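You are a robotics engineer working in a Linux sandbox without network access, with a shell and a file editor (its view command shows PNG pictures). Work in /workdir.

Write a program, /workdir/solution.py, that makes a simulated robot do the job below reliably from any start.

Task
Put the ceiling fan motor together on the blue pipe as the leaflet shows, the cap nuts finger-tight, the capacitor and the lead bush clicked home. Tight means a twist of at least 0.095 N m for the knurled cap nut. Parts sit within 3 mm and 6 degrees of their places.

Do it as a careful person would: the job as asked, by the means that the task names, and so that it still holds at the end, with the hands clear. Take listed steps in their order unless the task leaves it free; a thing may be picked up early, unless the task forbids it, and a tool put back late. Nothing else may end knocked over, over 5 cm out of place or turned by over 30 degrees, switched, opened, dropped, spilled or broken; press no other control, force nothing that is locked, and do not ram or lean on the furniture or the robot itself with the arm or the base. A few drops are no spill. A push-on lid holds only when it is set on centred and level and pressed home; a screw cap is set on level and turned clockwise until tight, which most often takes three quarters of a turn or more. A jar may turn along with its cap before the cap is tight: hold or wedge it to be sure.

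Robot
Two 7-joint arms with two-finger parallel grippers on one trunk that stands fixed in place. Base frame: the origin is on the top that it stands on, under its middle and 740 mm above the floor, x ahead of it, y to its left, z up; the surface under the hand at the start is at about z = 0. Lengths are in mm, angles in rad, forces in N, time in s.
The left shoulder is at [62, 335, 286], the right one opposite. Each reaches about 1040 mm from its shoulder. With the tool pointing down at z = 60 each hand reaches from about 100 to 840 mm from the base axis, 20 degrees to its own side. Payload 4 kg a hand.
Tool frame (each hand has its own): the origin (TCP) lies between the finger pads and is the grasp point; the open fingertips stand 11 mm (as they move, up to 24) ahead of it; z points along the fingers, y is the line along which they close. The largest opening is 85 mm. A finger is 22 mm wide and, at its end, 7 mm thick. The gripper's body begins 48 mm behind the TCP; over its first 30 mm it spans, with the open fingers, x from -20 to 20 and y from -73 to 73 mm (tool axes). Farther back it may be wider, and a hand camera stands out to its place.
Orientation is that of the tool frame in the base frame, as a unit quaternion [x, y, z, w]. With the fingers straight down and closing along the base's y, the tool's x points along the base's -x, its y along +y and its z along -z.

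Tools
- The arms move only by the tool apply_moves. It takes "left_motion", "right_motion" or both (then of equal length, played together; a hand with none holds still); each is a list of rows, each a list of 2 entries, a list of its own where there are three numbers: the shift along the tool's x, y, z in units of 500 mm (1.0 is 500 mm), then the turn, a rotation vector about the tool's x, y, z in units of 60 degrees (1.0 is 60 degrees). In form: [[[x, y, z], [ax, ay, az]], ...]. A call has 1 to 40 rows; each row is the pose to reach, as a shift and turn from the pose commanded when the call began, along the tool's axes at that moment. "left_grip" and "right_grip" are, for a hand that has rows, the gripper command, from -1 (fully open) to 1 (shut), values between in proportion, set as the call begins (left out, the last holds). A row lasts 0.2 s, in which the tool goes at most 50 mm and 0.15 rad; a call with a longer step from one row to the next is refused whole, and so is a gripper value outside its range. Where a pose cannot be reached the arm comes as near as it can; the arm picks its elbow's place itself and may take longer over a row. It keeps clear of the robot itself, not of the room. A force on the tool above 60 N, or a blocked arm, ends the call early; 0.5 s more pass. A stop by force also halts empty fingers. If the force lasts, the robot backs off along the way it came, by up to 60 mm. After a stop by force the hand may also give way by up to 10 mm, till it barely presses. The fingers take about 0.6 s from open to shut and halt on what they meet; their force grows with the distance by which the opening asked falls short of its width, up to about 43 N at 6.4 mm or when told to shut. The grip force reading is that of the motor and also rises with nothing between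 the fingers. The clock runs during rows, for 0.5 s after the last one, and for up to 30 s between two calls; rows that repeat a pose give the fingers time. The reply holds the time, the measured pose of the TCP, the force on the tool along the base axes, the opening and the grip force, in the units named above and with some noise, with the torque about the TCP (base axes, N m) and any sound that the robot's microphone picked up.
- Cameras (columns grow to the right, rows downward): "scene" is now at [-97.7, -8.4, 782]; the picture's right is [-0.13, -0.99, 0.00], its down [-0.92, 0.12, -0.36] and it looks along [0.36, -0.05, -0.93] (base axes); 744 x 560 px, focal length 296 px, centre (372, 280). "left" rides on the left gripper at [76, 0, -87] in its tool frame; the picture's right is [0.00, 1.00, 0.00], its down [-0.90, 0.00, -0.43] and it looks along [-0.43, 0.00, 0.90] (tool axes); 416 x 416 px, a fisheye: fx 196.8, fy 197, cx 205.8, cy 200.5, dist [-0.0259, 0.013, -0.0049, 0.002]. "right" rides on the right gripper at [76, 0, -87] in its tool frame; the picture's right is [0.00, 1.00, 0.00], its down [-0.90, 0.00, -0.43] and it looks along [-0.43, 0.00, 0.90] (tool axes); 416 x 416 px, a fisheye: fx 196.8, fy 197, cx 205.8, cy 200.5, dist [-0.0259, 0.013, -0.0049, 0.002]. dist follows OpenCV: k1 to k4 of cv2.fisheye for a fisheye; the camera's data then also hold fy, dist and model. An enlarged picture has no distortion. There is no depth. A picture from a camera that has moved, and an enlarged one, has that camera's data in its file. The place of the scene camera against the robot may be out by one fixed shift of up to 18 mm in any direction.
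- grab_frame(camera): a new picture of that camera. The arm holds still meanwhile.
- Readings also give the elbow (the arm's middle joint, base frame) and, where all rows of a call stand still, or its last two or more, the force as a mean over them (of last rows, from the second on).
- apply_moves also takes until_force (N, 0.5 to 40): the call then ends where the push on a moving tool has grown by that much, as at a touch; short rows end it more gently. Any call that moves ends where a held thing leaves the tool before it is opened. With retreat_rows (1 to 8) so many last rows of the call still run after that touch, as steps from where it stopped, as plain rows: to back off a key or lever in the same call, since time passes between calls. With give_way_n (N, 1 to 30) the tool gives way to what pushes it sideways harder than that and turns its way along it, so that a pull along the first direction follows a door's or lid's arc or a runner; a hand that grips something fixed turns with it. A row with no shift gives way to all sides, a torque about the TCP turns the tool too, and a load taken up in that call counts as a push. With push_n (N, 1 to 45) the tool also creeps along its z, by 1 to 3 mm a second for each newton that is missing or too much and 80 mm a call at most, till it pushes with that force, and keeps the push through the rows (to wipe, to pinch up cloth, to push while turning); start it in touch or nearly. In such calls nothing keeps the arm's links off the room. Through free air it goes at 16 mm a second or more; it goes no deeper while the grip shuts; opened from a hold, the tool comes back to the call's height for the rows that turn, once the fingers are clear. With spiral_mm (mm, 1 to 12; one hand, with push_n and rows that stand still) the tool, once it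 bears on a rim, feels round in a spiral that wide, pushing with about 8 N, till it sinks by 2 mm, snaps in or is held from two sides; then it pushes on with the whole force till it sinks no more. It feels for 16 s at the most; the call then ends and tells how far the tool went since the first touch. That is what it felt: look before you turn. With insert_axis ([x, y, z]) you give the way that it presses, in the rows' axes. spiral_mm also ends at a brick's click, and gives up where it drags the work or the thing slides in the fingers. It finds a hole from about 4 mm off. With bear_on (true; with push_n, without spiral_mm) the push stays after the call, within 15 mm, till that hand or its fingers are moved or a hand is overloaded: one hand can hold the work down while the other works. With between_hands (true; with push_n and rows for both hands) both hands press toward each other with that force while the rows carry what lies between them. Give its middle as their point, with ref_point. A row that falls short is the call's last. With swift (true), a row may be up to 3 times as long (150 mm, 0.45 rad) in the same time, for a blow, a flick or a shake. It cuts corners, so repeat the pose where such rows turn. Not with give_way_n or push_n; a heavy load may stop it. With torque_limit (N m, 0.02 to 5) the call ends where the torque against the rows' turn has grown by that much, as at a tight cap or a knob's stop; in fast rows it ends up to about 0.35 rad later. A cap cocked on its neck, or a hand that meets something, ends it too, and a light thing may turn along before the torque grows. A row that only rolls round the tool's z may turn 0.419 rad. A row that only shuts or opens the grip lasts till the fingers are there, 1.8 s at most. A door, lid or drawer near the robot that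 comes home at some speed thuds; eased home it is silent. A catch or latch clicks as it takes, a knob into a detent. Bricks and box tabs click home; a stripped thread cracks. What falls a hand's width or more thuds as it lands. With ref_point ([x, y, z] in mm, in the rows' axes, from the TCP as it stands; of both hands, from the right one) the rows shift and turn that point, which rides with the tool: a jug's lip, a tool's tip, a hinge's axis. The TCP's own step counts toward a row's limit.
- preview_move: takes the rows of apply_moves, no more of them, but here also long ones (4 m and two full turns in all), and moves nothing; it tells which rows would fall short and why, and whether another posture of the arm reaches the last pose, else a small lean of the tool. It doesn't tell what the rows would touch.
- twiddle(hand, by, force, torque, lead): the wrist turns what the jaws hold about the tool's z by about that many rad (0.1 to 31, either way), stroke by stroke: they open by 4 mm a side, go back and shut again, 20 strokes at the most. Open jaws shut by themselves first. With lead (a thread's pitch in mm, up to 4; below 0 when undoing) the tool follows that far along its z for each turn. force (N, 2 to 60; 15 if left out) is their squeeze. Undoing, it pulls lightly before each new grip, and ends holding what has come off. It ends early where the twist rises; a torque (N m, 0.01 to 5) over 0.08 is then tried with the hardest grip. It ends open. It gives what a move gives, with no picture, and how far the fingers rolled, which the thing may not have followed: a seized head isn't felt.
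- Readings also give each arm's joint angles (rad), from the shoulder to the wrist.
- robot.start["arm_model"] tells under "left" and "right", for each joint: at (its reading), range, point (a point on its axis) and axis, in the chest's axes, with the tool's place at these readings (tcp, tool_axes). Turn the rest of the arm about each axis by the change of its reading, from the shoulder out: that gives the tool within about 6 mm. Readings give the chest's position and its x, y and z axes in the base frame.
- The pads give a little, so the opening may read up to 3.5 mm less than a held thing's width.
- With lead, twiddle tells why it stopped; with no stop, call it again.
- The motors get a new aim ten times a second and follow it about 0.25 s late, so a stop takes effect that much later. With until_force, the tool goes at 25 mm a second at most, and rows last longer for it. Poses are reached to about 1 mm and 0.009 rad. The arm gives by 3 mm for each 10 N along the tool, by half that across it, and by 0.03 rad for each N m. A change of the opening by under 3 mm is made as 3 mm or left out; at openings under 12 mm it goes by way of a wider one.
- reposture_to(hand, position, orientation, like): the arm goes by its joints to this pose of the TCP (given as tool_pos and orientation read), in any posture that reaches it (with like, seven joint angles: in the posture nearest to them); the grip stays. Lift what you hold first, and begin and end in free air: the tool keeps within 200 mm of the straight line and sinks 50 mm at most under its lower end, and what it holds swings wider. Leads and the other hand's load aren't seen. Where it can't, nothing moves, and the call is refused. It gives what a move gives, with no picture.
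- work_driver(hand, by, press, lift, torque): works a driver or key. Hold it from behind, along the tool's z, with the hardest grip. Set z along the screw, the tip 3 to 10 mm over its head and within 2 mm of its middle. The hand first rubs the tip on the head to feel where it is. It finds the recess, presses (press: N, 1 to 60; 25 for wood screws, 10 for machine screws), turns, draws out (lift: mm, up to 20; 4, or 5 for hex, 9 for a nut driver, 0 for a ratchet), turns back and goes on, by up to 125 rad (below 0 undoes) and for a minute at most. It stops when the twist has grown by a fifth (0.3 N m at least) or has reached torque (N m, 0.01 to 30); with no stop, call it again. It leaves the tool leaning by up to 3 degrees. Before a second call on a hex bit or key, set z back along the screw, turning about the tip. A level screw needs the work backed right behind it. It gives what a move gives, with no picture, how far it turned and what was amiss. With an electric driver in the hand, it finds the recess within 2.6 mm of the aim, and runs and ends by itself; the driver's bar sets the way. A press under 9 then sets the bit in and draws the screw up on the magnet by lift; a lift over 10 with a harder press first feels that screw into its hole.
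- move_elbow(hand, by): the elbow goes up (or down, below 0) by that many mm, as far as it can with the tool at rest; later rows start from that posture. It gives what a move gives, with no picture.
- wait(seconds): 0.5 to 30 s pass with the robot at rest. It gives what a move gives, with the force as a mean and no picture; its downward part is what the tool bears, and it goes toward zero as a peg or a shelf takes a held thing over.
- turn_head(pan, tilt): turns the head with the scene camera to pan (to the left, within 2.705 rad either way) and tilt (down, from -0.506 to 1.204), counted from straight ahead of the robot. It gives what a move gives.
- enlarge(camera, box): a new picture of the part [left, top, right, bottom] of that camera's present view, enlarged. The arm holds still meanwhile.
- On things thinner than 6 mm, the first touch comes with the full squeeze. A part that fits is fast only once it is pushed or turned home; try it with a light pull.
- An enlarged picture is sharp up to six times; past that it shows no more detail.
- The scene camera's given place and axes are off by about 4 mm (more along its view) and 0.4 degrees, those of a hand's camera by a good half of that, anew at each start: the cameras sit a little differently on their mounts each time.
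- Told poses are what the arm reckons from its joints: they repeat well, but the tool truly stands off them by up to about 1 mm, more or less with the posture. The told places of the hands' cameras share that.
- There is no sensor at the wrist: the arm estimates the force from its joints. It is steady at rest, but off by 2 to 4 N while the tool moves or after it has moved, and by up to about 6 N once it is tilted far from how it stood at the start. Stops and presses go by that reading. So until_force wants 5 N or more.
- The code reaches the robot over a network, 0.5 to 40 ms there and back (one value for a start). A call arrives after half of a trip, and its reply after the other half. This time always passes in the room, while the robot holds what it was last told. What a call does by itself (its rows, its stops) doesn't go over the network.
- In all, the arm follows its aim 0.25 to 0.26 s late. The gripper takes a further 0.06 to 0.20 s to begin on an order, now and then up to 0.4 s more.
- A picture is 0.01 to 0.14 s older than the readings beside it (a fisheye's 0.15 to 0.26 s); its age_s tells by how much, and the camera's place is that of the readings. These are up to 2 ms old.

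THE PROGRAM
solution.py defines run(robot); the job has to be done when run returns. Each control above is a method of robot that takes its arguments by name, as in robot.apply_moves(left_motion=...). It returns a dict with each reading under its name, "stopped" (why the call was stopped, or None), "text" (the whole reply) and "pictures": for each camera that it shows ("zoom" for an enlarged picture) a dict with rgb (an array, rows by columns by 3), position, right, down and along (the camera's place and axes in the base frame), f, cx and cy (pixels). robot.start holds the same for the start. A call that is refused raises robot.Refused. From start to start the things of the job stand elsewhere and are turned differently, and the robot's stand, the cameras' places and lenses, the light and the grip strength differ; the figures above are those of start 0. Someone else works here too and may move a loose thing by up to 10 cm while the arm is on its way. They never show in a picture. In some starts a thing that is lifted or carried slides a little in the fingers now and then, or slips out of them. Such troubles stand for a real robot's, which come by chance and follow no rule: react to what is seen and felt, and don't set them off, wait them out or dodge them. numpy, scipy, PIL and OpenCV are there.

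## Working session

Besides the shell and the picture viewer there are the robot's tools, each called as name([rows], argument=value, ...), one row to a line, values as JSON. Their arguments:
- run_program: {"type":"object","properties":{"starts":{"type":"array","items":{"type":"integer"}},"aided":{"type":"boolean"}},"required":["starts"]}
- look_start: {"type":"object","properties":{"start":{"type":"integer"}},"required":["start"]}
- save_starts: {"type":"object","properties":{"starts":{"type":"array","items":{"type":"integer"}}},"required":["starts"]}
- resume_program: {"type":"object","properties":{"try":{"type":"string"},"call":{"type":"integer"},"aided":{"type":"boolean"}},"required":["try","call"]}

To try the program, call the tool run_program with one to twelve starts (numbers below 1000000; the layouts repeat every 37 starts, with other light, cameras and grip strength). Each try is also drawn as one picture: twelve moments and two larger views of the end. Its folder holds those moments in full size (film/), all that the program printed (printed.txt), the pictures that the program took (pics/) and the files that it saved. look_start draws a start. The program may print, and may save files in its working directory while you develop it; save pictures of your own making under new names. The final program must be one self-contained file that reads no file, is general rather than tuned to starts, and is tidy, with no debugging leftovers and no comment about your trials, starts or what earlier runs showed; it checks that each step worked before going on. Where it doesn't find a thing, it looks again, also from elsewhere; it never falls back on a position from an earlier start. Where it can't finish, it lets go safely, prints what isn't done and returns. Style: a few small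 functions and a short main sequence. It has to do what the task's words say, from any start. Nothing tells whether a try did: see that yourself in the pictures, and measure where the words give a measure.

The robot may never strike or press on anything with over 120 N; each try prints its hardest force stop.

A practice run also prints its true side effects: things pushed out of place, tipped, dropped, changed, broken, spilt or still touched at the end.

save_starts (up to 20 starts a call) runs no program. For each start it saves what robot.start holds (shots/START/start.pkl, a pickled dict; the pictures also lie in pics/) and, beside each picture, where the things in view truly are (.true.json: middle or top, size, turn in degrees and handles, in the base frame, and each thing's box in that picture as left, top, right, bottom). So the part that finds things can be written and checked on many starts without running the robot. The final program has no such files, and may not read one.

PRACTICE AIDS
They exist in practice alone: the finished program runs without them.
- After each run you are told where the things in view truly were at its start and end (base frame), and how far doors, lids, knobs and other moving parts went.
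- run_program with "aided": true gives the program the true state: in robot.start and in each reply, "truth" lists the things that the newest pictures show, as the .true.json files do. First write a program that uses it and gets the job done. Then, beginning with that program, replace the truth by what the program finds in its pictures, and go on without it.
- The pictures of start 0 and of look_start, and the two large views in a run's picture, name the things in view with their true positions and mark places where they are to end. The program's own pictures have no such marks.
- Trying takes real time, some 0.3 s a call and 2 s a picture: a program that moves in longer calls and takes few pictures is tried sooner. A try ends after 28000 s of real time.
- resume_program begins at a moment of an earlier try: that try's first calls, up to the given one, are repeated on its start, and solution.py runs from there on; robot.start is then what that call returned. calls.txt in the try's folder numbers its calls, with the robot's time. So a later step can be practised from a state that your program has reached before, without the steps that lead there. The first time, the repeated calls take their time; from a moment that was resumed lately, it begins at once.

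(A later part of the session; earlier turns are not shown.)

```bash
cd /workdir; cat src/g_shop.py
```

```text
# ---------------------------------------------------------------- getting about

def porch(arm):
    return shift(330, 330 * arm.left, 340) @ pointing(0)


def leg_cost(bench, arm, start, end):
    """What speaks against going by the joints from one pose to the next: little room, or a wide swing."""
    a, b = arm.joints_for(start), arm.joints_for(end)
    if a is None or b is None:
        return 1e4
    passed = [arm.pose_for(a + (b - a) * t) for t in np.linspace(0, 1, 25)]
    balls = np.vstack([hand_balls(passed, arm.gap)] + ([load_balls(passed, arm.load)] if arm.load else []))
    room = min(bench.room(balls, bench.loose).min(), (balls[:, 2] - balls[:, 3]).min() - 40)
    track, line = np.array([at(pose) for pose in passed]), np.linspace(at(start), at(end), 25)
    swing = max(length(track[:, None] - line).min(1).max() - 190, line[:, 2].min() - track[:, 2].min() - 45)
    return 10 * max(0, 20 - room) + max(0, swing)


def routes(bench, arm, pose):
    """Ways from where the hand is to a pose, each a list of poses, the best first."""
    middle = shift(330, 120 * arm.left, 340) @ pointing(-.66 * arm.left)
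    above, ahead = [shift(z=90) @ arm.pose, shift(z=90) @ pose], [arm.swung(arm.pose, 0), arm.swung(pose, 0)]
    ways = [[], above[:1], above[1:], [middle], [porch(arm)], ahead[:1], ahead[1:], above, [above[0], middle, above[1]],
            [ahead[0], middle], [middle, ahead[1]]]
    while ways:
        best = cheapest([(rank, rank) for rank in range(len(ways))], lambda rank, _: sum(
            leg_cost(bench, arm, a, b) for a, b in zip([arm.pose, *ways[rank]], [*ways[rank], pose])))
        yield ways.pop(best) + [pose]


def go(bench, arm, pose):
    """Takes a hand to a pose in free air, by a way round where the direct one is tight or refused."""
    if alike(arm.pose, pose, 40, .2):
        return arm.move(pose)
    withdraw(arm, [])
    for route in islice(routes(bench, arm, pose), 4):
        with suppress(NoWay):
            for point in route:
                arm.jump(point)
            return
    arm.refused.append(wrist_of(pose))
    raise Failed('the arm finds no way there')


def haul(bench, arm, pose):
    """Carries the load low and straight to a pose, or over the top where that way is not open."""
    passed = arm.line(pose, 20)
    balls = np.vstack([hand_balls(passed, arm.gap), load_balls(passed, arm.load)])
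    if bench.room(balls, bench.loose).min() < 6 or not arm.can_follow(passed):
        withdraw(arm, [lifted(arm.pose)])
        go(bench, arm, lifted(pose))
    arm.move(pose)


def withdraw(arm, poses):
    """Backs out through these poses and up to travelling height, also where a move ends early."""
    for pose in poses + [None]:
        for _ in range(2):
            goal = lifted(arm.pose, arm.load) if pose is None else pose
            if not alike(arm.pose, goal, 6, .06):
                arm.glide(goal)


def park(bench, arm):
    """Takes a hand up, out of the way of the other one and of the head's view."""
    if not arm.parked:
        go(bench, arm, porch(arm)) if bench else arm.jump(porch(arm))
        arm.jump(shift(550, 330 * arm.left, 620) @ pointing(0, 1.3))
        arm.parked = True


def viewpoint(bench, arms, points, eyes, favourite):
    """An arm and a pose that aim its camera at the first point and show the others, away from these places if it can."""
    options = []
    for arm, yaw, lean in product(arms, FULL_TURN[::2], (0, -.35, .245, .7)):
        tool = shift(z=CLEAR + 25) @ pointing(yaw, lean)
        eye, sight = arm.camera(tool)['position'], tool[:3, :3] @ (-.15, 0, 1)
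        pose = shift(*(points[0] - eye - sight * (points[0, 2] - eye[2]) / sight[2])) @ tool
        nearness = sum(length(arm.camera(pose)['position'] - used) < 110 for used in eyes)
        options.append((6 * lean ** 2 + 10 * nearness + 30 * (arm is not favourite), (arm, pose)))

    def further_cost(option, limit):
        arm, pose = option
        cost, eye = path_cost(bench, arm, [pose], OPEN, bench.loose), arm.camera(pose)['position']
        return cost + (cost < limit and 16 * np.mean([bench.hidden(eye, point, bench.loose) for point in points]))

    return cheapest(options, further_cost)


def round_about(point, radius):
    return point + raised(np.vstack([(0, 0), ring(radius, count=6)]), 0)


# ---------------------------------------------------------------- measuring and fitting one part

def check_hold(arm):
    """Looks how the load sits in the fingers, since it may have slid; only what shows across the line of sight counts."""
    kind, held = arm.load.kind, arm.pose @ arm.load.pose
    sunk = [shift(z=-depth) @ held for depth in np.arange(0, min(25, kind.height - kind.grip), 3)]
    view = arm.look(np.vstack([outline(arm.camera(arm.pose), pose, kind.edges)[0] for pose in sunk]))
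    pivot = shift(*carry(held, (kind.grip + 5) * UP) - at(arm.pose)) @ arm.pose
    points = np.vstack([outline(view, held, kind.edges)[0], at(held)])

    def measure(pose, spread=(.7, .2, .3, .005, .015, .02), reach=2.5):
        def slid(x):
            return pivot @ shift(*x[:3]) @ turn(*x[3:5]) @ inv(pivot) @ pose @ turn(z=x[5])

        x, quality = fit(lambda x: [(view, slid(x), kind.edges)], spread, reach)
        moved = np.cross(carry(slid(x) @ inv(held), points) - points, unit(points - view['position']))
        return quality, length(moved).max(), slid(x)

    quality, moved, pose = measure(held)
    if quality < .6 or moved > 1.5:
        sunk = [turned_to_studs([view], pose, -RED, 2) if arm.load.name == 'cover' else pose for pose in sunk[1:]]
        others = [measure(held, (1.2, .3, 4, .005, .08, .08), 6), *map(measure, sunk)]
        quality, moved, pose = max((quality + .1 * (moved < 1.5), moved, pose), *others, key=lambda result: result[0])
    if quality > .25 and moved > .8:
        arm.load.pose = inv(arm.pose) @ pose


def misplacement(bench, arm, step):
    """How the step's guide has moved from its place, by a close look."""
    edges, height = step.guide
    expected = bench.site @ shift(z=height)
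    found, quality = sought(arm.look_at(expected, edges), expected, edges, (1.5, 1.5, .2, 0, 0, .03), 3, .5)
    return found @ inv(expected) if quality > .25 else np.eye(4)


def lower(arm, step, seat):
    """Lowers the load to its seat, and feels round for the way in if it comes to rest too high."""
    def tool(foot):
        return at_height(seat, foot) @ inv(arm.load.pose)

    arm.heard_snap, highest = False, step.held + step.slack
    arm.move(tool(step.entry + 25))
    arm.move(tool(step.entry + 4))
    arm.feel(tool(step.held - 2.5))
    if arm.foot() > highest:
        check_hold(arm)
    for _ in range(2):
        if arm.foot() > highest and step.finish != 'screw':
            arm.spiral()
            if arm.foot() > step.held:
                arm.feel(shift(z=step.held - 2.5 - arm.foot()) @ arm.pose)
    if arm.foot() > highest or not arm.holds(arm.load.kind):
        raise Failed('it did not go down into its place')


def click(arm, site):
    """Presses the load until it is heard to snap, and rocks it under the push if it binds."""
    for force in 12, 20, 30:
        if not arm.heard_snap:
            arm.feel(shift(z=-10 - force / 2) @ arm.pose, force, 1)
    start, pivot = arm.pose, shift(*carry(arm.pose @ arm.load.pose, 4 * UP)) @ turn(z=heading(site))
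    for force, (outwards, sideways) in product((16, 30), ring(.045, count=6)):
        if not arm.heard_snap:
            goal = pivot @ turn(sideways, outwards) @ inv(pivot) @ start
            arm.call('apply_moves', push_n=force, **arm.rows(arm.line(goal, 1) + [goal] * 4))
    if not arm.heard_snap:
        name, arm.load = arm.load.name, None
        arm.grip(KINDS[name].width + SPARE)
        raise Stuck(f'the {name} did not click home')


def straighten(arm, site):
    """Sets the load upright, turning it about the shaft at the height of its foot."""
    hub = shift(*at(site)[:2], arm.foot())
    arm.glide(hub @ turn(*np.cross((arm.pose @ arm.load.pose)[:3, 2], UP)) @ inv(hub) @ arm.pose)


def turn_back(arm, step, site):
    """Brings a load back to its bearing if it has dragged the housing or the clip round."""
    for _ in range(3):
        x, y, _ = at(inv(site) @ arm.pose @ arm.load.pose)
        angle = np.angle(complex(x, y) / complex(*step.xy))
        if abs(angle) > .025:
            arm.grip(0)
            arm.glide(site @ turn(z=-angle) @ inv(site) @ arm.pose)


def start_thread(arm, step):
    """Turns a nut on a little under a light push, and tries it with a light pull."""
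    arm.call('apply_moves', push_n=6, **arm.rows([arm.pose @ turn(z=.35 * k) for k in (1, 2)]))
    pushed = arm.pose
    arm.feel(shift(z=7) @ pushed, 8, 1)
    if not alike(arm.pose, pushed, 2.2, .1) or not arm.holds(arm.load.kind):
        take_off(arm, step)
        raise Failed('the thread did not take')


def screw(arm, step, site):
    """Runs a nut down until it is tight; takes it off again if it binds at once or never."""
    kind, nut = arm.load.kind, arm.pose @ arm.load.pose
    arm.load.pose = inv(grip_pose(kind, 0, 0, kind.grip, 0))
    for count in range(5):
        foot = max(step.home + 1.5, step.held - 2.7 * count)
        tool = shift(*at(nut)[:2], foot) @ turn(z=heading(arm.pose)) @ inv(arm.load.pose)
        if count or not alike(arm.pose, tool, 2, .04):
            arm.grip(kind.width + 8)
            arm.feel(tool)
        stopped = arm.call('twiddle', hand=arm.side, by=25, force=15, torque=.15, lead=.8)
        turn_back(arm, step, site)
        nut = arm.pose @ arm.load.pose
        if stopped:
            break
    if not (stopped and 'torque' in stopped and count):
        take_off(arm, step)
        raise Failed('it did not run down tight')


def take_off(arm, step):
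    """Lifts a nut clear of the studs, and unscrews it as long as it holds on."""
    for _ in range(5):
        arm.grip(0)
        arm.feel(shift(z=max(3, step.entry + 8 - arm.foot())) @ arm.pose, 8, 1)
        if not arm.holds(arm.load.kind):
            break
        if arm.foot() > step.entry + 6:
            return
        arm.call('twiddle', hand=arm.side, by=-25, force=30, lead=-.8)
    arm.grip(arm.load.kind.width + SPARE)


def is_seated(arm, thing):
    edges = thing.kind.edges
    view = arm.look_at(thing.pose, edges)
    for xy in np.vstack([(0, 0), ring(2, count=4)]):
        found, quality = refine([view], shift(*xy) @ thing.pose, edges, (1, 1, 1.5, 0, 0, .03))
        if quality > (.5 if thing.name == 'washer' else .3) and alike(found, thing.pose, 3, .09):
            return True
    return False


# ---------------------------------------------------------------- the fitter

class Fitter:
    def __init__(self, robot):
        self.robot, self.arms = robot, [Arm(robot, 'left'), Arm(robot, 'right')]
        self.head_error, self.bench = np.zeros(3), None
        self.tried = []     # the arms and tool poses that were used in vain in this step
        self.eyes = []      # where the hand cameras have looked from in this step
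        self.chances = 0    # how often the part may still be offered to its seat as it is held

    def holder(self):
        return next((arm for arm in self.arms if arm.load), None)

    def at_work(self):
        """The arm that is not parked."""
        return self.arms[self.arms[0].parked]

    def doubt(self, arm, pose):
        return sum(20 * alike(pose, tried, 50, .6) + 10 * (apart(pose, tried) < 120) for used, tried in self.tried if used is arm)

    def travel(self, arm, pose):
        for other in self.arms:
            if other is not arm:
                park(self.bench, other)
        if arm.parked:
            arm.jump(porch(arm))
        (haul if arm.load and arm.load.name == 'housing' else go)(self.bench, arm, pose)

    # ------------------------------------------------------------ finding things

    def head_view(self, points):
        pixels = project(self.head, points)
        box = np.clip([pixels.min(0), pixels.max(0)], 0, self.head['rgb'].shape[1::-1]).ravel()
        view = self.robot.enlarge(camera='scene', box=box.tolist())['pictures']['zoom']
        return dict(view, position=view['position'] + self.head_error)

    def table_plan(self):
        for arm in self.arms:
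            park(self.bench, arm)
        self.robot.turn_head(pan=0, tilt=1.204)
        self.head = self.robot.grab_frame(camera='scene')['pictures']['scene']
        tiles = [self.head_view(raised(middle + patch((-265, 265), (-255, 255)), 0))
                 for middle in patch((110, 620), (-440, 40, 520))]
        return Plan(tiles + [dict(self.head, position=self.head['position'] + self.head_error)], (-200, -750), (1000, 800))

    def survey(self):
        self.bench.start_over(self.table_plan())

    def prepare(self):
        """Finds the housing, learns from it how the three cameras sit, and then finds the parts."""
        self.bench = Bench(self.table_plan())
        housing = self.bench.housing
        view = self.head_view(carry(housing.pose, raised(ring(100), housing.kind.level)))
        from_head = refine([view], housing.pose, housing.kind.edges, (6, 6, 12, 0, 0, 0), 4)[0]
        for arm in self.arms:
            self.calibrate(arm)
        self.head_error += at(self.bench.housing.pose) - at(from_head)
        self.survey()

    def calibrate(self, arm):
        """Looks at the empty housing from four sides: that gives its place and the error of the hand's camera."""
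        pose, kind, views = self.bench.housing.pose, KINDS['housing'], []
        away = at(pose) - arm.shoulder
        for twist, back, height in (-2.36, 0, 215), (-.79, 70, 200), (.79, 0, 135), (2.36, 0, 215):
            tool = shift(*at(pose)[:2], height) @ pointing(np.arctan2(away[1], away[0]) + twist) @ shift(x=-back)
            if arm.joints_for(tool) is not None:
                self.travel(arm, tool)
                views.append(arm.look(carry(pose, raised(ring(90 if views else 120), kind.level))))
            if len(views) == 1:
                for _, found in Plan(views, at(pose)[:2] - 200, at(pose)[:2] + 200).find(HOUSING_ON_PIPE)[:1]:
                    pose = at_height(found, ON_PIPE) @ turn(z=heading(pose))
        if len(views) > 2:
            x, quality = fit(lambda x: [(corrected(view, x[:6]), shift(*x[6:]) @ pose, kind.edges) for view in views],
                             (2, 2, 2, .004, .004, .004, 4, 4), 14)
            if quality < .5:
                raise Failed('the housing does not look as it should')
            arm.lens_error += x[:6]
            views = [corrected(view, x[:6]) for view in views]
            pose = turned_to_studs(views, shift(*x[6:]) @ pose, STEEL, 59)
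            self.bench.set_site(refine(views, pose, STUD_ENDS, (0, 0, 0, 0, 0, .02), 2)[0])

    def vantage(self, points, favourite):
        """Takes a hand, this one if it can, to a new place from which most of the points are seen."""
        choice = viewpoint(self.bench, self.arms, points, self.eyes, favourite)
        if not choice:
< truncated lines 320-348 >
....get(thing.name, 0)
        top, views = carry(thing.pose, kind.height * UP), []
        for _ in range(count):
            arm = self.vantage(round_about(top, 10), self.at_work()) if views else self.at_work()
            views.append(arm.look(np.vstack([round_about(at(thing.pose), 1.3 * kind.radius + 10), round_about(top, kind.radius)])))
        if fallen:
            thing.pose = tumbled(views, thing)
            if kind.mouth and thing.pose[2, 2] > .8 and clearness(views, thing.pose[None], [kind.mouth], .8)[0] < .2:
                thing.name = 'upturned ' + thing.name
        if thing.name == 'cover':
            pose = refine(views, thing.pose, kind.edges[:1], (3, 3, fallen, .02 * fallen, .02 * fallen, 0), 5)[0]
            thing.pose = turned_to_studs(views, pose, -RED, 2)
        if thing.name == 'housing':
            thing.pose = turned_to_studs(views, refine(views, thing.pose, kind.edges, (6, 6, 6, .1, .1, 0), 8)[0], STEEL, 59)
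        if thing.name == 'leaning stator':
            thing.name = 'stator'
            thing.pose = refine(views, tilted_stator(views, thing.pose), thing.kind.edges, (2, 2, 2, .03, .03, 0), 4)[0]

    # ------------------------------------------------------------ planning

    def plan_fit(self, arm, load, step):
        """The seat, turned as suits the arm best, or None if the load cannot be fitted as it is held."""
        if step.aside or load.name != step.name or -load.pose[2, 2] < np.cos(load.kind.lean):
            return None
        seats = [step.seat(self.bench.site, yaw) for yaw in step.yaws]
        options = [(self.doubt(arm, seat @ inv(load.pose)), seat) for seat in seats]
        return cheapest(options, lambda seat, _: path_cost(
            self.bench, arm, way_to_fit(seat, step, load), load.kind.width + SPARE, self.bench.others(load)))

    def plan_rest(self, arm, load):
        """The tool pose that stands the load on a free place where both hands can take it again, or None."""
        bench, gap, release = self.bench, load.kind.width + SPARE, letting_go(load)
        _, part, grip, _ = min(ways_to_hold(Thing(load.name, release @ load.pose)), key=lambda way: way[0])

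        def further_cost(place, limit):
            cost = path_cost(bench, arm, [place @ release, lifted(place @ release, load)], gap, bench.loose)
            if cost > limit:
                return cost
            again = [path_cost(bench, other, [place @ part.pose @ grip, lifted(place @ part.pose @ grip)], gap, bench.loose)
                     for other in self.arms]
            return cost + min(*again, 40) + min(max(again), 20) / 4

        yaws = [heading(bench.site)] if load.name == 'housing' else FULL_TURN[::2]
        places = [(cost, shift(*xy) @ turn(z=yaw)) for cost, xy in bench.free_spots(load.kind.radius) for yaw in yaws]
        place = cheapest([(cost + self.doubt(arm, place @ release), place) for cost, place in places], further_cost)
        return None if place is None else place @ release

    def parts_for(self, step):
        """The parts that the step can use, but for those that were often tried in vain."""
        return [thing for thing in self.bench.loose if step.takes(thing) and not self.bench.is_fixed(thing)
                and sum(apart(thing.pose, tried) < 30 for _, tried in self.tried) < 6]

    def plan_grasp(self, step):
        """The best way to take a part for this step, or None."""
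        def further_cost(grasp, limit):
            arm, others, path = grasp.arm, self.bench.others(grasp.thing), way_to_pick(grasp)
            cost = path_cost(self.bench, arm, path, grasp.gap, others)
            if cost < limit:
                eye = arm.camera(path[1])['position']
                cost += min(30, crowding(self.bench, load_balls(between(path)[1:], grasp.load), others))
                cost += 3 * sum(self.bench.hidden(eye, point, others) for point in grasp.thing.rims()[:12:3])
            return cost + 12 * (cost < limit and (not grasp.firm or self.plan_fit(arm, grasp.load, step) is None))

        return cheapest([(cost + 20 * (1 - thing.score) + self.doubt(arm, part.pose @ grip), Grasp(arm, thing, part, grip, firm))
                         for thing in self.parts_for(step) for cost, part, grip, firm in ways_to_hold(thing)
                         for arm in self.arms], further_cost)

    def sight(self, step):
        """Finds a part for the step, looks at it and its neighbours from above and plans the grasp."""
        looked, studied = None, []
        for _ in range(10):
            grasp = self.plan_grasp(step)
            thing = grasp.thing if grasp else next((thing for thing in self.parts_for(step) if thing not in studied), None)
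            if thing in studied:
                return grasp
            if not thing:
                break
            if looked is not None and apart(thing.pose, looked) < 60:
                self.study(thing)
                studied.append(thing)
            else:
                looked, top = thing.pose, at(thing.pose) + (thing.kind.height + 3) * UP
                self.look_into(round_about(top, thing.kind.radius), grasp and grasp.arm)
        raise Missing(f'no {step.name} was found where it can be taken')

    # ------------------------------------------------------------ handling

    def pick(self, step):
        grasp = self.sight(step)
        arm, part, kind, path = grasp.arm, grasp.part, grasp.part.kind, way_to_pick(grasp)
        self.tried.append((arm, grasp.pose))
        grasp.thing.score = 0
        self.travel(arm, path[2])
        if not arm.can_follow(path[1::-1]):
            raise Failed('the arm cannot get there')
        arm.grip(grasp.gap)
        try:
            arm.move(path[1])
            pose = locate(arm.look_at(part.pose, kind.edges), part) if kind.edges else part.pose
            if pose is None:
                raise Failed('it is not there as expected')
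            part.pose = pose
            arm.move(grasp.pose @ shift(z=-50))
            arm.feel(grasp.pose, 8, 4)
            if not alike(arm.pose, grasp.pose, 2.5, .03):
                raise Failed('the fingers met something')
            if grasp.flush:
                arm.feel(shift(z=-3.5) @ grasp.pose, 6, 1)
            arm.grip(0)
            if not arm.holds(kind):
                arm.grip(grasp.gap)
                raise Failed('the fingers did not get it')
            self.take_over(grasp)
            if step.finish == 'screw' and arm.foot() > step.home - 10:
                take_off(arm, step)
        finally:
            withdraw(arm, [arm.pose @ shift(z=-60)] if arm.load else path[1:2])
        if not arm.holds(kind):
            raise Failed('it slipped out')

    def take_over(self, grasp):
        """Notes the part as held, centred by the closing pads, and the place under it as not yet seen."""
        pose = inv(grasp.arm.pose) @ grasp.part.pose
        grasp.arm.load = Thing(grasp.part.name, shift(y=-(inv(grasp.arm.pose) @ grasp.pose)[1, 3]) @ pose)
        self.bench.loose.remove(grasp.thing)
        if grasp.thing.kind.radius > 50:
            self.bench.unseen = np.vstack([self.bench.unseen, at(grasp.thing.pose)[:2] + patch(*[range(-40, 41, 10)] * 2)])
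        self.tried.pop()
        self.chances = 3 * grasp.firm

    def set_down(self, arm):
        load, pose = arm.load, self.plan_rest(arm, arm.load)
        if pose is None:
            raise Failed('there is no place to set it down')
        self.tried.append((arm, pose))
        self.travel(arm, lifted(pose, load))
        if not arm.can_follow([pose]):
            raise Failed('the arm cannot get there')
        try:
            highest = (pose @ load.pose)[2, 3] + 6
            arm.move(shift(z=30) @ pose)
            arm.feel(shift(z=-5) @ pose, 6)
            if arm.foot() > highest and load.kind.edges:
                check_hold(arm)
            if arm.foot() > highest or not arm.holds(load.kind):
                raise Failed('it did not get down to the table')
            standing = arm.pose @ load.pose
            arm.grip(load.kind.width + SPARE + 6)
            arm.load = None
            self.bench.loose.append(Thing(load.name, shift(*at(standing)[:2]) @ turn(z=heading(standing))))
            self.tried.pop()
        finally:
            withdraw(arm, [])

    def put(self, arm, step, seat):
        path, felt = way_to_fit(seat, step, arm.load), False
        self.tried.append((arm, seat @ inv(arm.load.pose)))
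        self.chances -= 1
        self.travel(arm, path[3])
        try:
            arm.move(path[2])
            check_hold(arm)
            moved = misplacement(self.bench, arm, step)
            seat, site = moved @ seat, shift(*at(moved @ self.bench.site) - at(self.bench.site)) @ self.bench.site
            lower(arm, step, seat)
            if step.finish == 'click':
                click(arm, site)
                straighten(arm, site)
            if step.finish == 'screw':
                start_thread(arm, step)
                self.chances = 0
                screw(arm, step, site)
            if any(step.xy):
                turn_back(arm, step, site)
                seat = shift(*at(arm.pose @ arm.load.pose)[:2], step.home) @ turn(z=heading(seat))
            arm.grip(arm.load.kind.width + SPARE)
            arm.load, felt = None, step.name != 'washer'
            withdraw(arm, [shift(z=50) @ arm.pose])
        except Failed:
            if step.finish or not arm.lost_load():
                raise
            print(f'{step.name}: it slipped out over its place')
        finally:
            withdraw(arm, [])
        self.confirm(arm, Thing(step.name, seat), felt, bool(step.finish))

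    def confirm(self, arm, fitted, felt, fast):
        """Looks whether the part sits in its place; one that was felt to go home is doubted only if it turns up elsewhere."""
        for _ in range(3):
            if is_seated(arm, fitted):
                return self.bench.fixed.append(fitted)
            self.eyes.append(arm.camera(arm.pose)['position'])
            with suppress(Failed):
                arm = self.vantage(round_about(carry(fitted.pose, (fitted.kind.level + 8) * UP), 10), arm)
        if not fast:
            known = self.bench.count(fitted.name)
            if not felt:
                self.bench.upset.add(fitted.name)
            self.survey()
            if not felt or self.bench.count(fitted.name) > known:
                raise Failed('it is not to be seen in its place')
        print(f'{fitted.name}: it was felt to go home, but the pictures do not bear that out')
        self.bench.fixed.append(fitted)

    def recover(self, name):
        """Allows for a part of this name having fallen, and looks for it if it has left the fingers."""
        self.bench.upset.add(name)
        if self.holder() and self.holder().lost_load():
            self.survey()

    # ------------------------------------------------------------ the job

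    def handle(self, step):
        """Takes a part for the step and fits it, setting it down for a better grip where that is needed."""
        self.tried = []
        for _ in range(16):
            arm = self.holder()
            try:
                if not arm:
                    self.pick(step)
                elif self.chances and (seat := self.plan_fit(arm, arm.load, step)) is not None:
                    return self.put(arm, step, seat)
                elif step.aside:
                    return self.set_down(arm)
                else:
                    self.set_down(arm)
            except (Missing, Stuck):
                raise
            except Failed as trouble:
                print(f'{step.name}: {trouble}')
                self.recover(step.name)
        raise Failed(f'the {step.name} could not be put in its place')

    def put_aside(self, thing):
        with suppress(Missing):
            self.handle(Step(thing.part, aside=thing))

    def install(self, step):
        """Carries out a step; where its part cannot be had, looks anew, searches, and clears away what may be in the way."""
        cleared, self.eyes = [], []
        for attempt in range(6):
            with suppress(Missing):
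                return self.handle(step)
            if attempt % 2:
                if step.name in self.bench.upset:
                    self.look_into(round_about(at(self.bench.site) + 85 * UP, 60))
                self.search([step.name] * (1 + (attempt > 1) * self.bench.count(step.name)))
                continue
            for thing in [t for t in self.bench.in_the_way(step.name) if attempt and t.part not in cleared][:1]:
                cleared.append(thing.part)
                self.put_aside(thing)
            self.survey()
        self.handle(step)

    def take_stock(self):
        """Makes sure of the small parts before the housing is filled, since some may lie in the pipe under it."""
        self.search(SMALL_PARTS)
        if self.bench.lacks(SMALL_PARTS):
            self.empty_pipe()

    def empty_pipe(self):
        """Lifts the housing off, takes out what lies in the pipe and puts the housing back."""
        bench = self.bench
        bench.loose.append(replace(bench.fixed.pop()))
        self.put_aside(bench.housing)
        for _ in range(6):
            self.look_into(round_about(at(bench.site) + 5 * UP, 53))
            inside = [thing for thing in bench.loose if thing.part in SMALL_PARTS and apart(thing.pose, bench.site) < 60]
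            if inside:
                self.put_aside(inside[0])
            elif not bench.lacks(SMALL_PARTS):
                break
        self.put_back_housing()

    def put_back_housing(self):
        """Sets the housing on the pipe, and does it again if it has come down turned."""
        bench, site = self.bench, self.bench.site
        for left in 2, 1, 0:
            self.install(HOUSING)
            self.calibrate(self.at_work())
            if not left or alike(bench.site, site, 5, .08):
                return
            bench.loose.append(bench.housing)
            bench.set_site(site)
            bench.fixed.pop()

    def stand_clear(self):
        """Sets down what is still held and takes both hands away."""
        for arm, _ in product(self.arms, range(3)):
            try:
                if arm.load:
                    self.set_down(arm)
                park(self.bench, arm)
            except Failed as trouble:
                print(f'{arm.side} hand: {trouble}')
                if arm.load:
                    arm.lost_load()


def run(robot):
    fitter, steps = Fitter(robot), list(STEPS)
    try:
        try:
            fitter.prepare()
        except Failed as trouble:
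            print(f'Looking again, since {trouble}')
            fitter.prepare()
        fitter.take_stock()
        while steps:
            fitter.install(steps[0])
            steps.pop(0)
    except Failed as trouble:
        print(f'Stopped, since {trouble}. Not fitted:', ', '.join(step.name for step in steps))
    fitter.stand_clear()
```

```bash
cd /workdir; sed -n 316,352p src/g_shop.py; cat src/e_bench.py
```

```text
    def vantage(self, points, favourite):
        """Takes a hand, this one if it can, to a new place from which most of the points are seen."""
        choice = viewpoint(self.bench, self.arms, points, self.eyes, favourite)
        if not choice:
            raise Failed('there is no place to look from')
        arm, pose = choice
        self.eyes.append(arm.camera(pose)['position'])
        self.travel(arm, pose)
        arm.grip(OPEN)
        return arm

    def look_into(self, points, favourite=None):
        """Takes in what lies round the first of these points."""
        xy = points[0, :2]
        try:
            view = self.vantage(points, favourite).look(raised(xy + ring(125), points[0, 2] / 2))
        except Failed as trouble:
            return print(f'looking: {trouble}')
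        self.bench.update(Plan([view], xy - 190, xy + 190))
        self.bench.mark_seen(view['position'], xy)

    def search(self, names):
        """Looks into the places that no camera has seen, until parts of all these names are known."""
        for _ in range(12):
            if self.bench.lacks(names) and len(self.bench.unseen):
                places = self.bench.hiding_place()
                self.bench.unseen = self.bench.unseen[length(self.bench.unseen - places[0]) > 20]
                self.look_into(raised(places, 5))

    def study(self, thing):
        """Finds what a plan does not show: how a big or a fallen part leans, and where it has its studs or holes."""
        kind, fallen = thing.kind, thing.name in self.bench.upset - {'capacitor', 'stator'}
        count = 3 if fallen else {'cover': 1, 'housing': 2, 'leaning stator': 2}.get(thing.name, 0)
        top, views = carry(thing.pose, kind.height * UP), []
        for _ in range(count):
            arm = self.vantage(round_about(top, 10), self.at_work()) if views else self.at_work()
            views.append(arm.look(np.vstack([round_about(at(thing.pose), 1.3 * kind.radius + 10), round_about(top, kind.radius)])))
# ---------------------------------------------------------------- what is known of the table

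ROBOT = np.array([rod(52, 75), rod(34, 135, 36, bottom=100), rod(35, 200, -10), rod(40, 400, -45, bottom=200),
                  rod(52, 340, 60, 330), rod(52, 340, 60, -330)])
MAST = np.array([-70., 0.])    # it carries the head


class Bench:
    def __init__(self, plan):
        housings, leaflets = plan.find(HOUSING_ON_PIPE), plan.find(LEAFLET)
        if not housings or not leaflets:
            raise Failed('the housing or the leaflet is not to be seen')
        self.leaflet, self.walls = leaflets[0][1], plan.table()
        self.set_site(housings[0][1] @ turn(z=np.round(heading(self.leaflet) / (np.pi / 2) - 1) * np.pi / 2))
        self.loose, self.upset = [], set()    # the things on the table, and the names of parts that may have fallen
        self.unseen = self.spots = np.zeros((0, 2))
        self.clearance = np.zeros(0)

    def set_site(self, pose):
        """Notes where the empty housing stands on the pipe; its x is towards the right of the leaflet."""
        self.site, self.housing = at_height(pose, 0), Thing('housing', at_height(pose, ON_PIPE))
        self.fixed = [Thing('pipe', self.site), self.housing]

    def room(self, balls, loose):
        """The distance from each ball to each obstacle: tubes, the leaflet on its easel, and the walls."""
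        x, y, inner, outer, bottom, top = np.vstack([ROBOT] + [thing.solids() for thing in self.fixed + loose]).T
        radial = np.hypot(balls[:, :1] - x, balls[:, 1:2] - y)
        side, level = np.maximum(inner - radial, radial - outer), np.maximum(bottom - balls[:, 2:3], balls[:, 2:3] - top)
        tubes = np.where((side > 0) & (level > 0), np.hypot(side, level), np.maximum(side, level))
        x, y, z = carry(inv(self.leaflet), balls[:, :3]).T
        leaflet = np.max([.5 * z - .866 * (x + 16), abs(y) - 222, z - 268, x - 190], 0)
        walls = np.minimum(balls[:, :2] - self.walls[0] + (100, 0), self.walls[1] - balls[:, :2]).min(1)
        return np.column_stack([tubes, leaflet, np.where(balls[:, 2] > 30, walls, 999)]) - balls[:, 3:]

    def room_at(self, places, height, loose):
        return self.room(raised(raised(places, height), 0), loose).min(1)

    def others(self, thing):
        """What the hand has to keep clear of when it takes this thing."""
        return [other for other in self.loose
                if other is not thing and not other.suspected and (thing.name, other.name) != ('washer', 'rail')]

    def fitted(self):
        """The names of the parts of which no more are needed."""
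        names = [thing.name for thing in self.fixed]
        return {name for name in names if name not in ('nut', 'washer') or names.count(name) == len(STUDS)}

    def is_fixed(self, thing):
        return any(other.name == thing.name and apart(other.pose, thing.pose) < 8 for other in self.fixed)

    def hidden(self, eye, point, loose):
        line = point + (eye - point) * np.linspace(.1, 1, 120)[:, None] ** 2
        return self.room(raised(line, 0), loose)[:, :-1].min() < 0

    def update(self, plan):
        """Takes in the things that the plan shows, and forgets those that it shows to be gone."""
        found, fitted = [], self.fitted()
        old = [thing for thing in self.loose
               if thing.part not in fitted and plan.bare(thing) < .9 and (thing.score or not plan.takes_in(thing))]
        for name, kind in KINDS.items():
            for score, pose in plan.find(kind) if kind.marks else ():
                new = Thing(name, pose, score)
                bigger = [thing for thing in old if thing.part != new.part and not thing.suspected
                          and (thing.kind.radius > 1.4 * kind.radius or thing.name == 'housing')]
                if new.part not in fitted and plan.takes_in(new) and not self.explained(new, plan, found + bigger):
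                    found.append(self.settled(new, plan, found + old))
                    old = [thing for thing in old
                           if not new.stands_for(thing) and not (thing.part == new.part and plan.bare(thing) > .4)]
        self.loose = found + old
        for thing, other in product(self.loose, repeat=2):
            thing.suspected |= thing.part == other.part and thing.kind.radius > 20 and other.score > thing.score + .2
        for name, level in product(sorted(self.upset - fitted), (8, 44, 88)):
            self.find_on_things(plan, name.replace('stator', 'leaning stator'), level)
        self.unseen = self.unseen[plan.covered(self.unseen)]

    def find_on_things(self, plan, name, level):
        """Takes in parts that seem to have fallen onto the motor or another thing of about this height."""
        kind, known = KINDS[name], self.fixed + self.loose
        x, y, inner, outer, _, top = np.vstack([thing.solids() for thing in known if not thing.suspected]).T
        for score, pose in plan.find(replace(kind, level=kind.level + level, least=.8 * kind.least), 240):
            radial = np.hypot(x - pose[0, 3], y - pose[1, 3])
            floor = top[(inner - 3 < radial) & (radial < outer + 3) & (outer > 20)].max(initial=-99)
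            new = Thing(name, at_height(pose, floor), score / 2, suspected=True)
            if abs(floor - level) < 12 and not any(new.stands_for(thing) for thing in known if thing.part == new.part):
                self.loose.append(new)

    def explained(self, thing, plan, known):
        """Whether the line of sight to a supposed thing meets one that is known."""
        level = thing.kind.level if thing.name == 'washer' else 5
        end = np.append(plan.slide(at(thing.pose)[:2], thing.kind.level, level), level)
        return self.hidden(plan.eye, end, known) or self.room(raised([end], 4), known).min() < 0

    def settled(self, thing, plan, known):
        """The thing as it lies: the housing maybe on the pipe, a washer on its rail, a capacitor's print towards x."""
        xy = at(thing.pose)[:2]
        if thing.name == 'lying capacitor':
            ahead, behind = (plan.share_at('lighter', thing, way * patch(range(4, 18), range(-7, 8))) for way in (1, -1))
            thing.pose = thing.pose @ turn(z=np.pi * (behind > ahead))
        if thing.name == 'housing':
            on_pipe = shift(*plan.slide(xy, thing.kind.level, HOUSING_ON_PIPE.level), ON_PIPE)
            thing.pose = (on_pipe if apart(on_pipe, self.site) < 40 else thing.pose) @ turn(z=heading(self.site))
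        if thing.name == 'washer':
            thing.pose = shift(*plan.slide(xy, thing.kind.level, 3))
            for rail in (other for other in known if other.name == 'rail'):
                x, y, _ = carry(inv(rail.pose), np.append(xy, 0))
                if abs(x) < 85 and abs(y) < 23:
                    z, yaw = (RIDGE, 0) if abs(y) < 7.5 else (LEDGE, np.sign(y) * np.pi / 2)
                    thing.pose = shift(*xy, z) @ turn(z=heading(rail.pose) + yaw)
        return thing

    def start_over(self, plan):
        """Takes in a plan of the whole table."""
        self.walls, self.leaflet = plan.table(), (plan.find(LEAFLET) or [(0, self.leaflet)])[0][1]
        cells, self.spots = (patch(*(np.arange(low + 20, high - 15, step) for low, high in self.walls.T)) for step in (10, 25))
        x, y, _ = carry(inv(self.leaflet), raised(cells, 0)).T
        self.unseen = cells[((x < -25) | (abs(y) > 240)) & (length(cells) > 100)]
        self.update(plan)
        sure = [thing for thing in self.loose if thing.score > .65 or thing.kind.radius > 20]
        self.unseen = self.unseen[(self.room_at(self.unseen, 2, sure) > 7) & (self.room_at(self.unseen, 40, []) > 5)]
        self.clearance = plan.clearance(self.spots)

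    def hiding_place(self):
        """Places that no camera has seen, the middle of them first; wide ones near the housing are likeliest."""
        near = length(self.unseen[:, None] - self.unseen) < 70
        best = np.argmax(np.minimum(near.sum(1), 50) - length(self.unseen - at(self.site)[:2]) / 8)
        others = self.unseen[near[best]]
        return np.vstack([self.unseen[best], others[::1 + len(others) // 8]])

    def mark_seen(self, eye, middle):
        distances = length(self.unseen - middle)
        self.unseen = self.unseen[[d > 110 or self.hidden(eye, np.append(xy, 5), self.loose)
                                   for xy, d in zip(self.unseen, distances)]]

    def free_spots(self, radius):
        """(cost, xy) of the best bare places for a thing this big."""
        room = np.min([self.clearance, *(self.room_at(self.spots, z, self.loose) for z in (2, 40))], 0) - radius
        away = length(self.spots - at(self.site)[:2]) - radius
        costs = away / 60 + np.maximum(50 - room, 0) / 4 + np.maximum(200 - self.spots[:, 0], 0) / 20
        costs[(room < 8) | (away < 120)] = np.inf
        return [(costs[i], self.spots[i]) for i in np.argsort(costs)[:80] if costs[i] < np.inf]

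    def count(self, name):
        return sum(thing.part == name for thing in self.loose)

    def lacks(self, names):
        """Whether fewer parts are known than this list names."""
        return any(self.count(name) < names.count(name) for name in names)

    def in_the_way(self, name):
        """The parts that may crowd the one of this name, or cover it if it is not known, the likeliest first."""
        wanted = [thing for thing in self.loose if thing.part == name]
        others = [thing for thing in self.loose if thing.kind.width and thing.part != name and not thing.suspected]
        if not wanted:
            return sorted((thing for thing in others if thing.kind.radius > 50), key=lambda thing: thing.kind.radius)
        gaps = {thing: apart(thing.pose, wanted[0].pose) - thing.kind.radius for thing in others}
        return sorted((thing for thing in others if gaps[thing] < 70), key=gaps.get)
```

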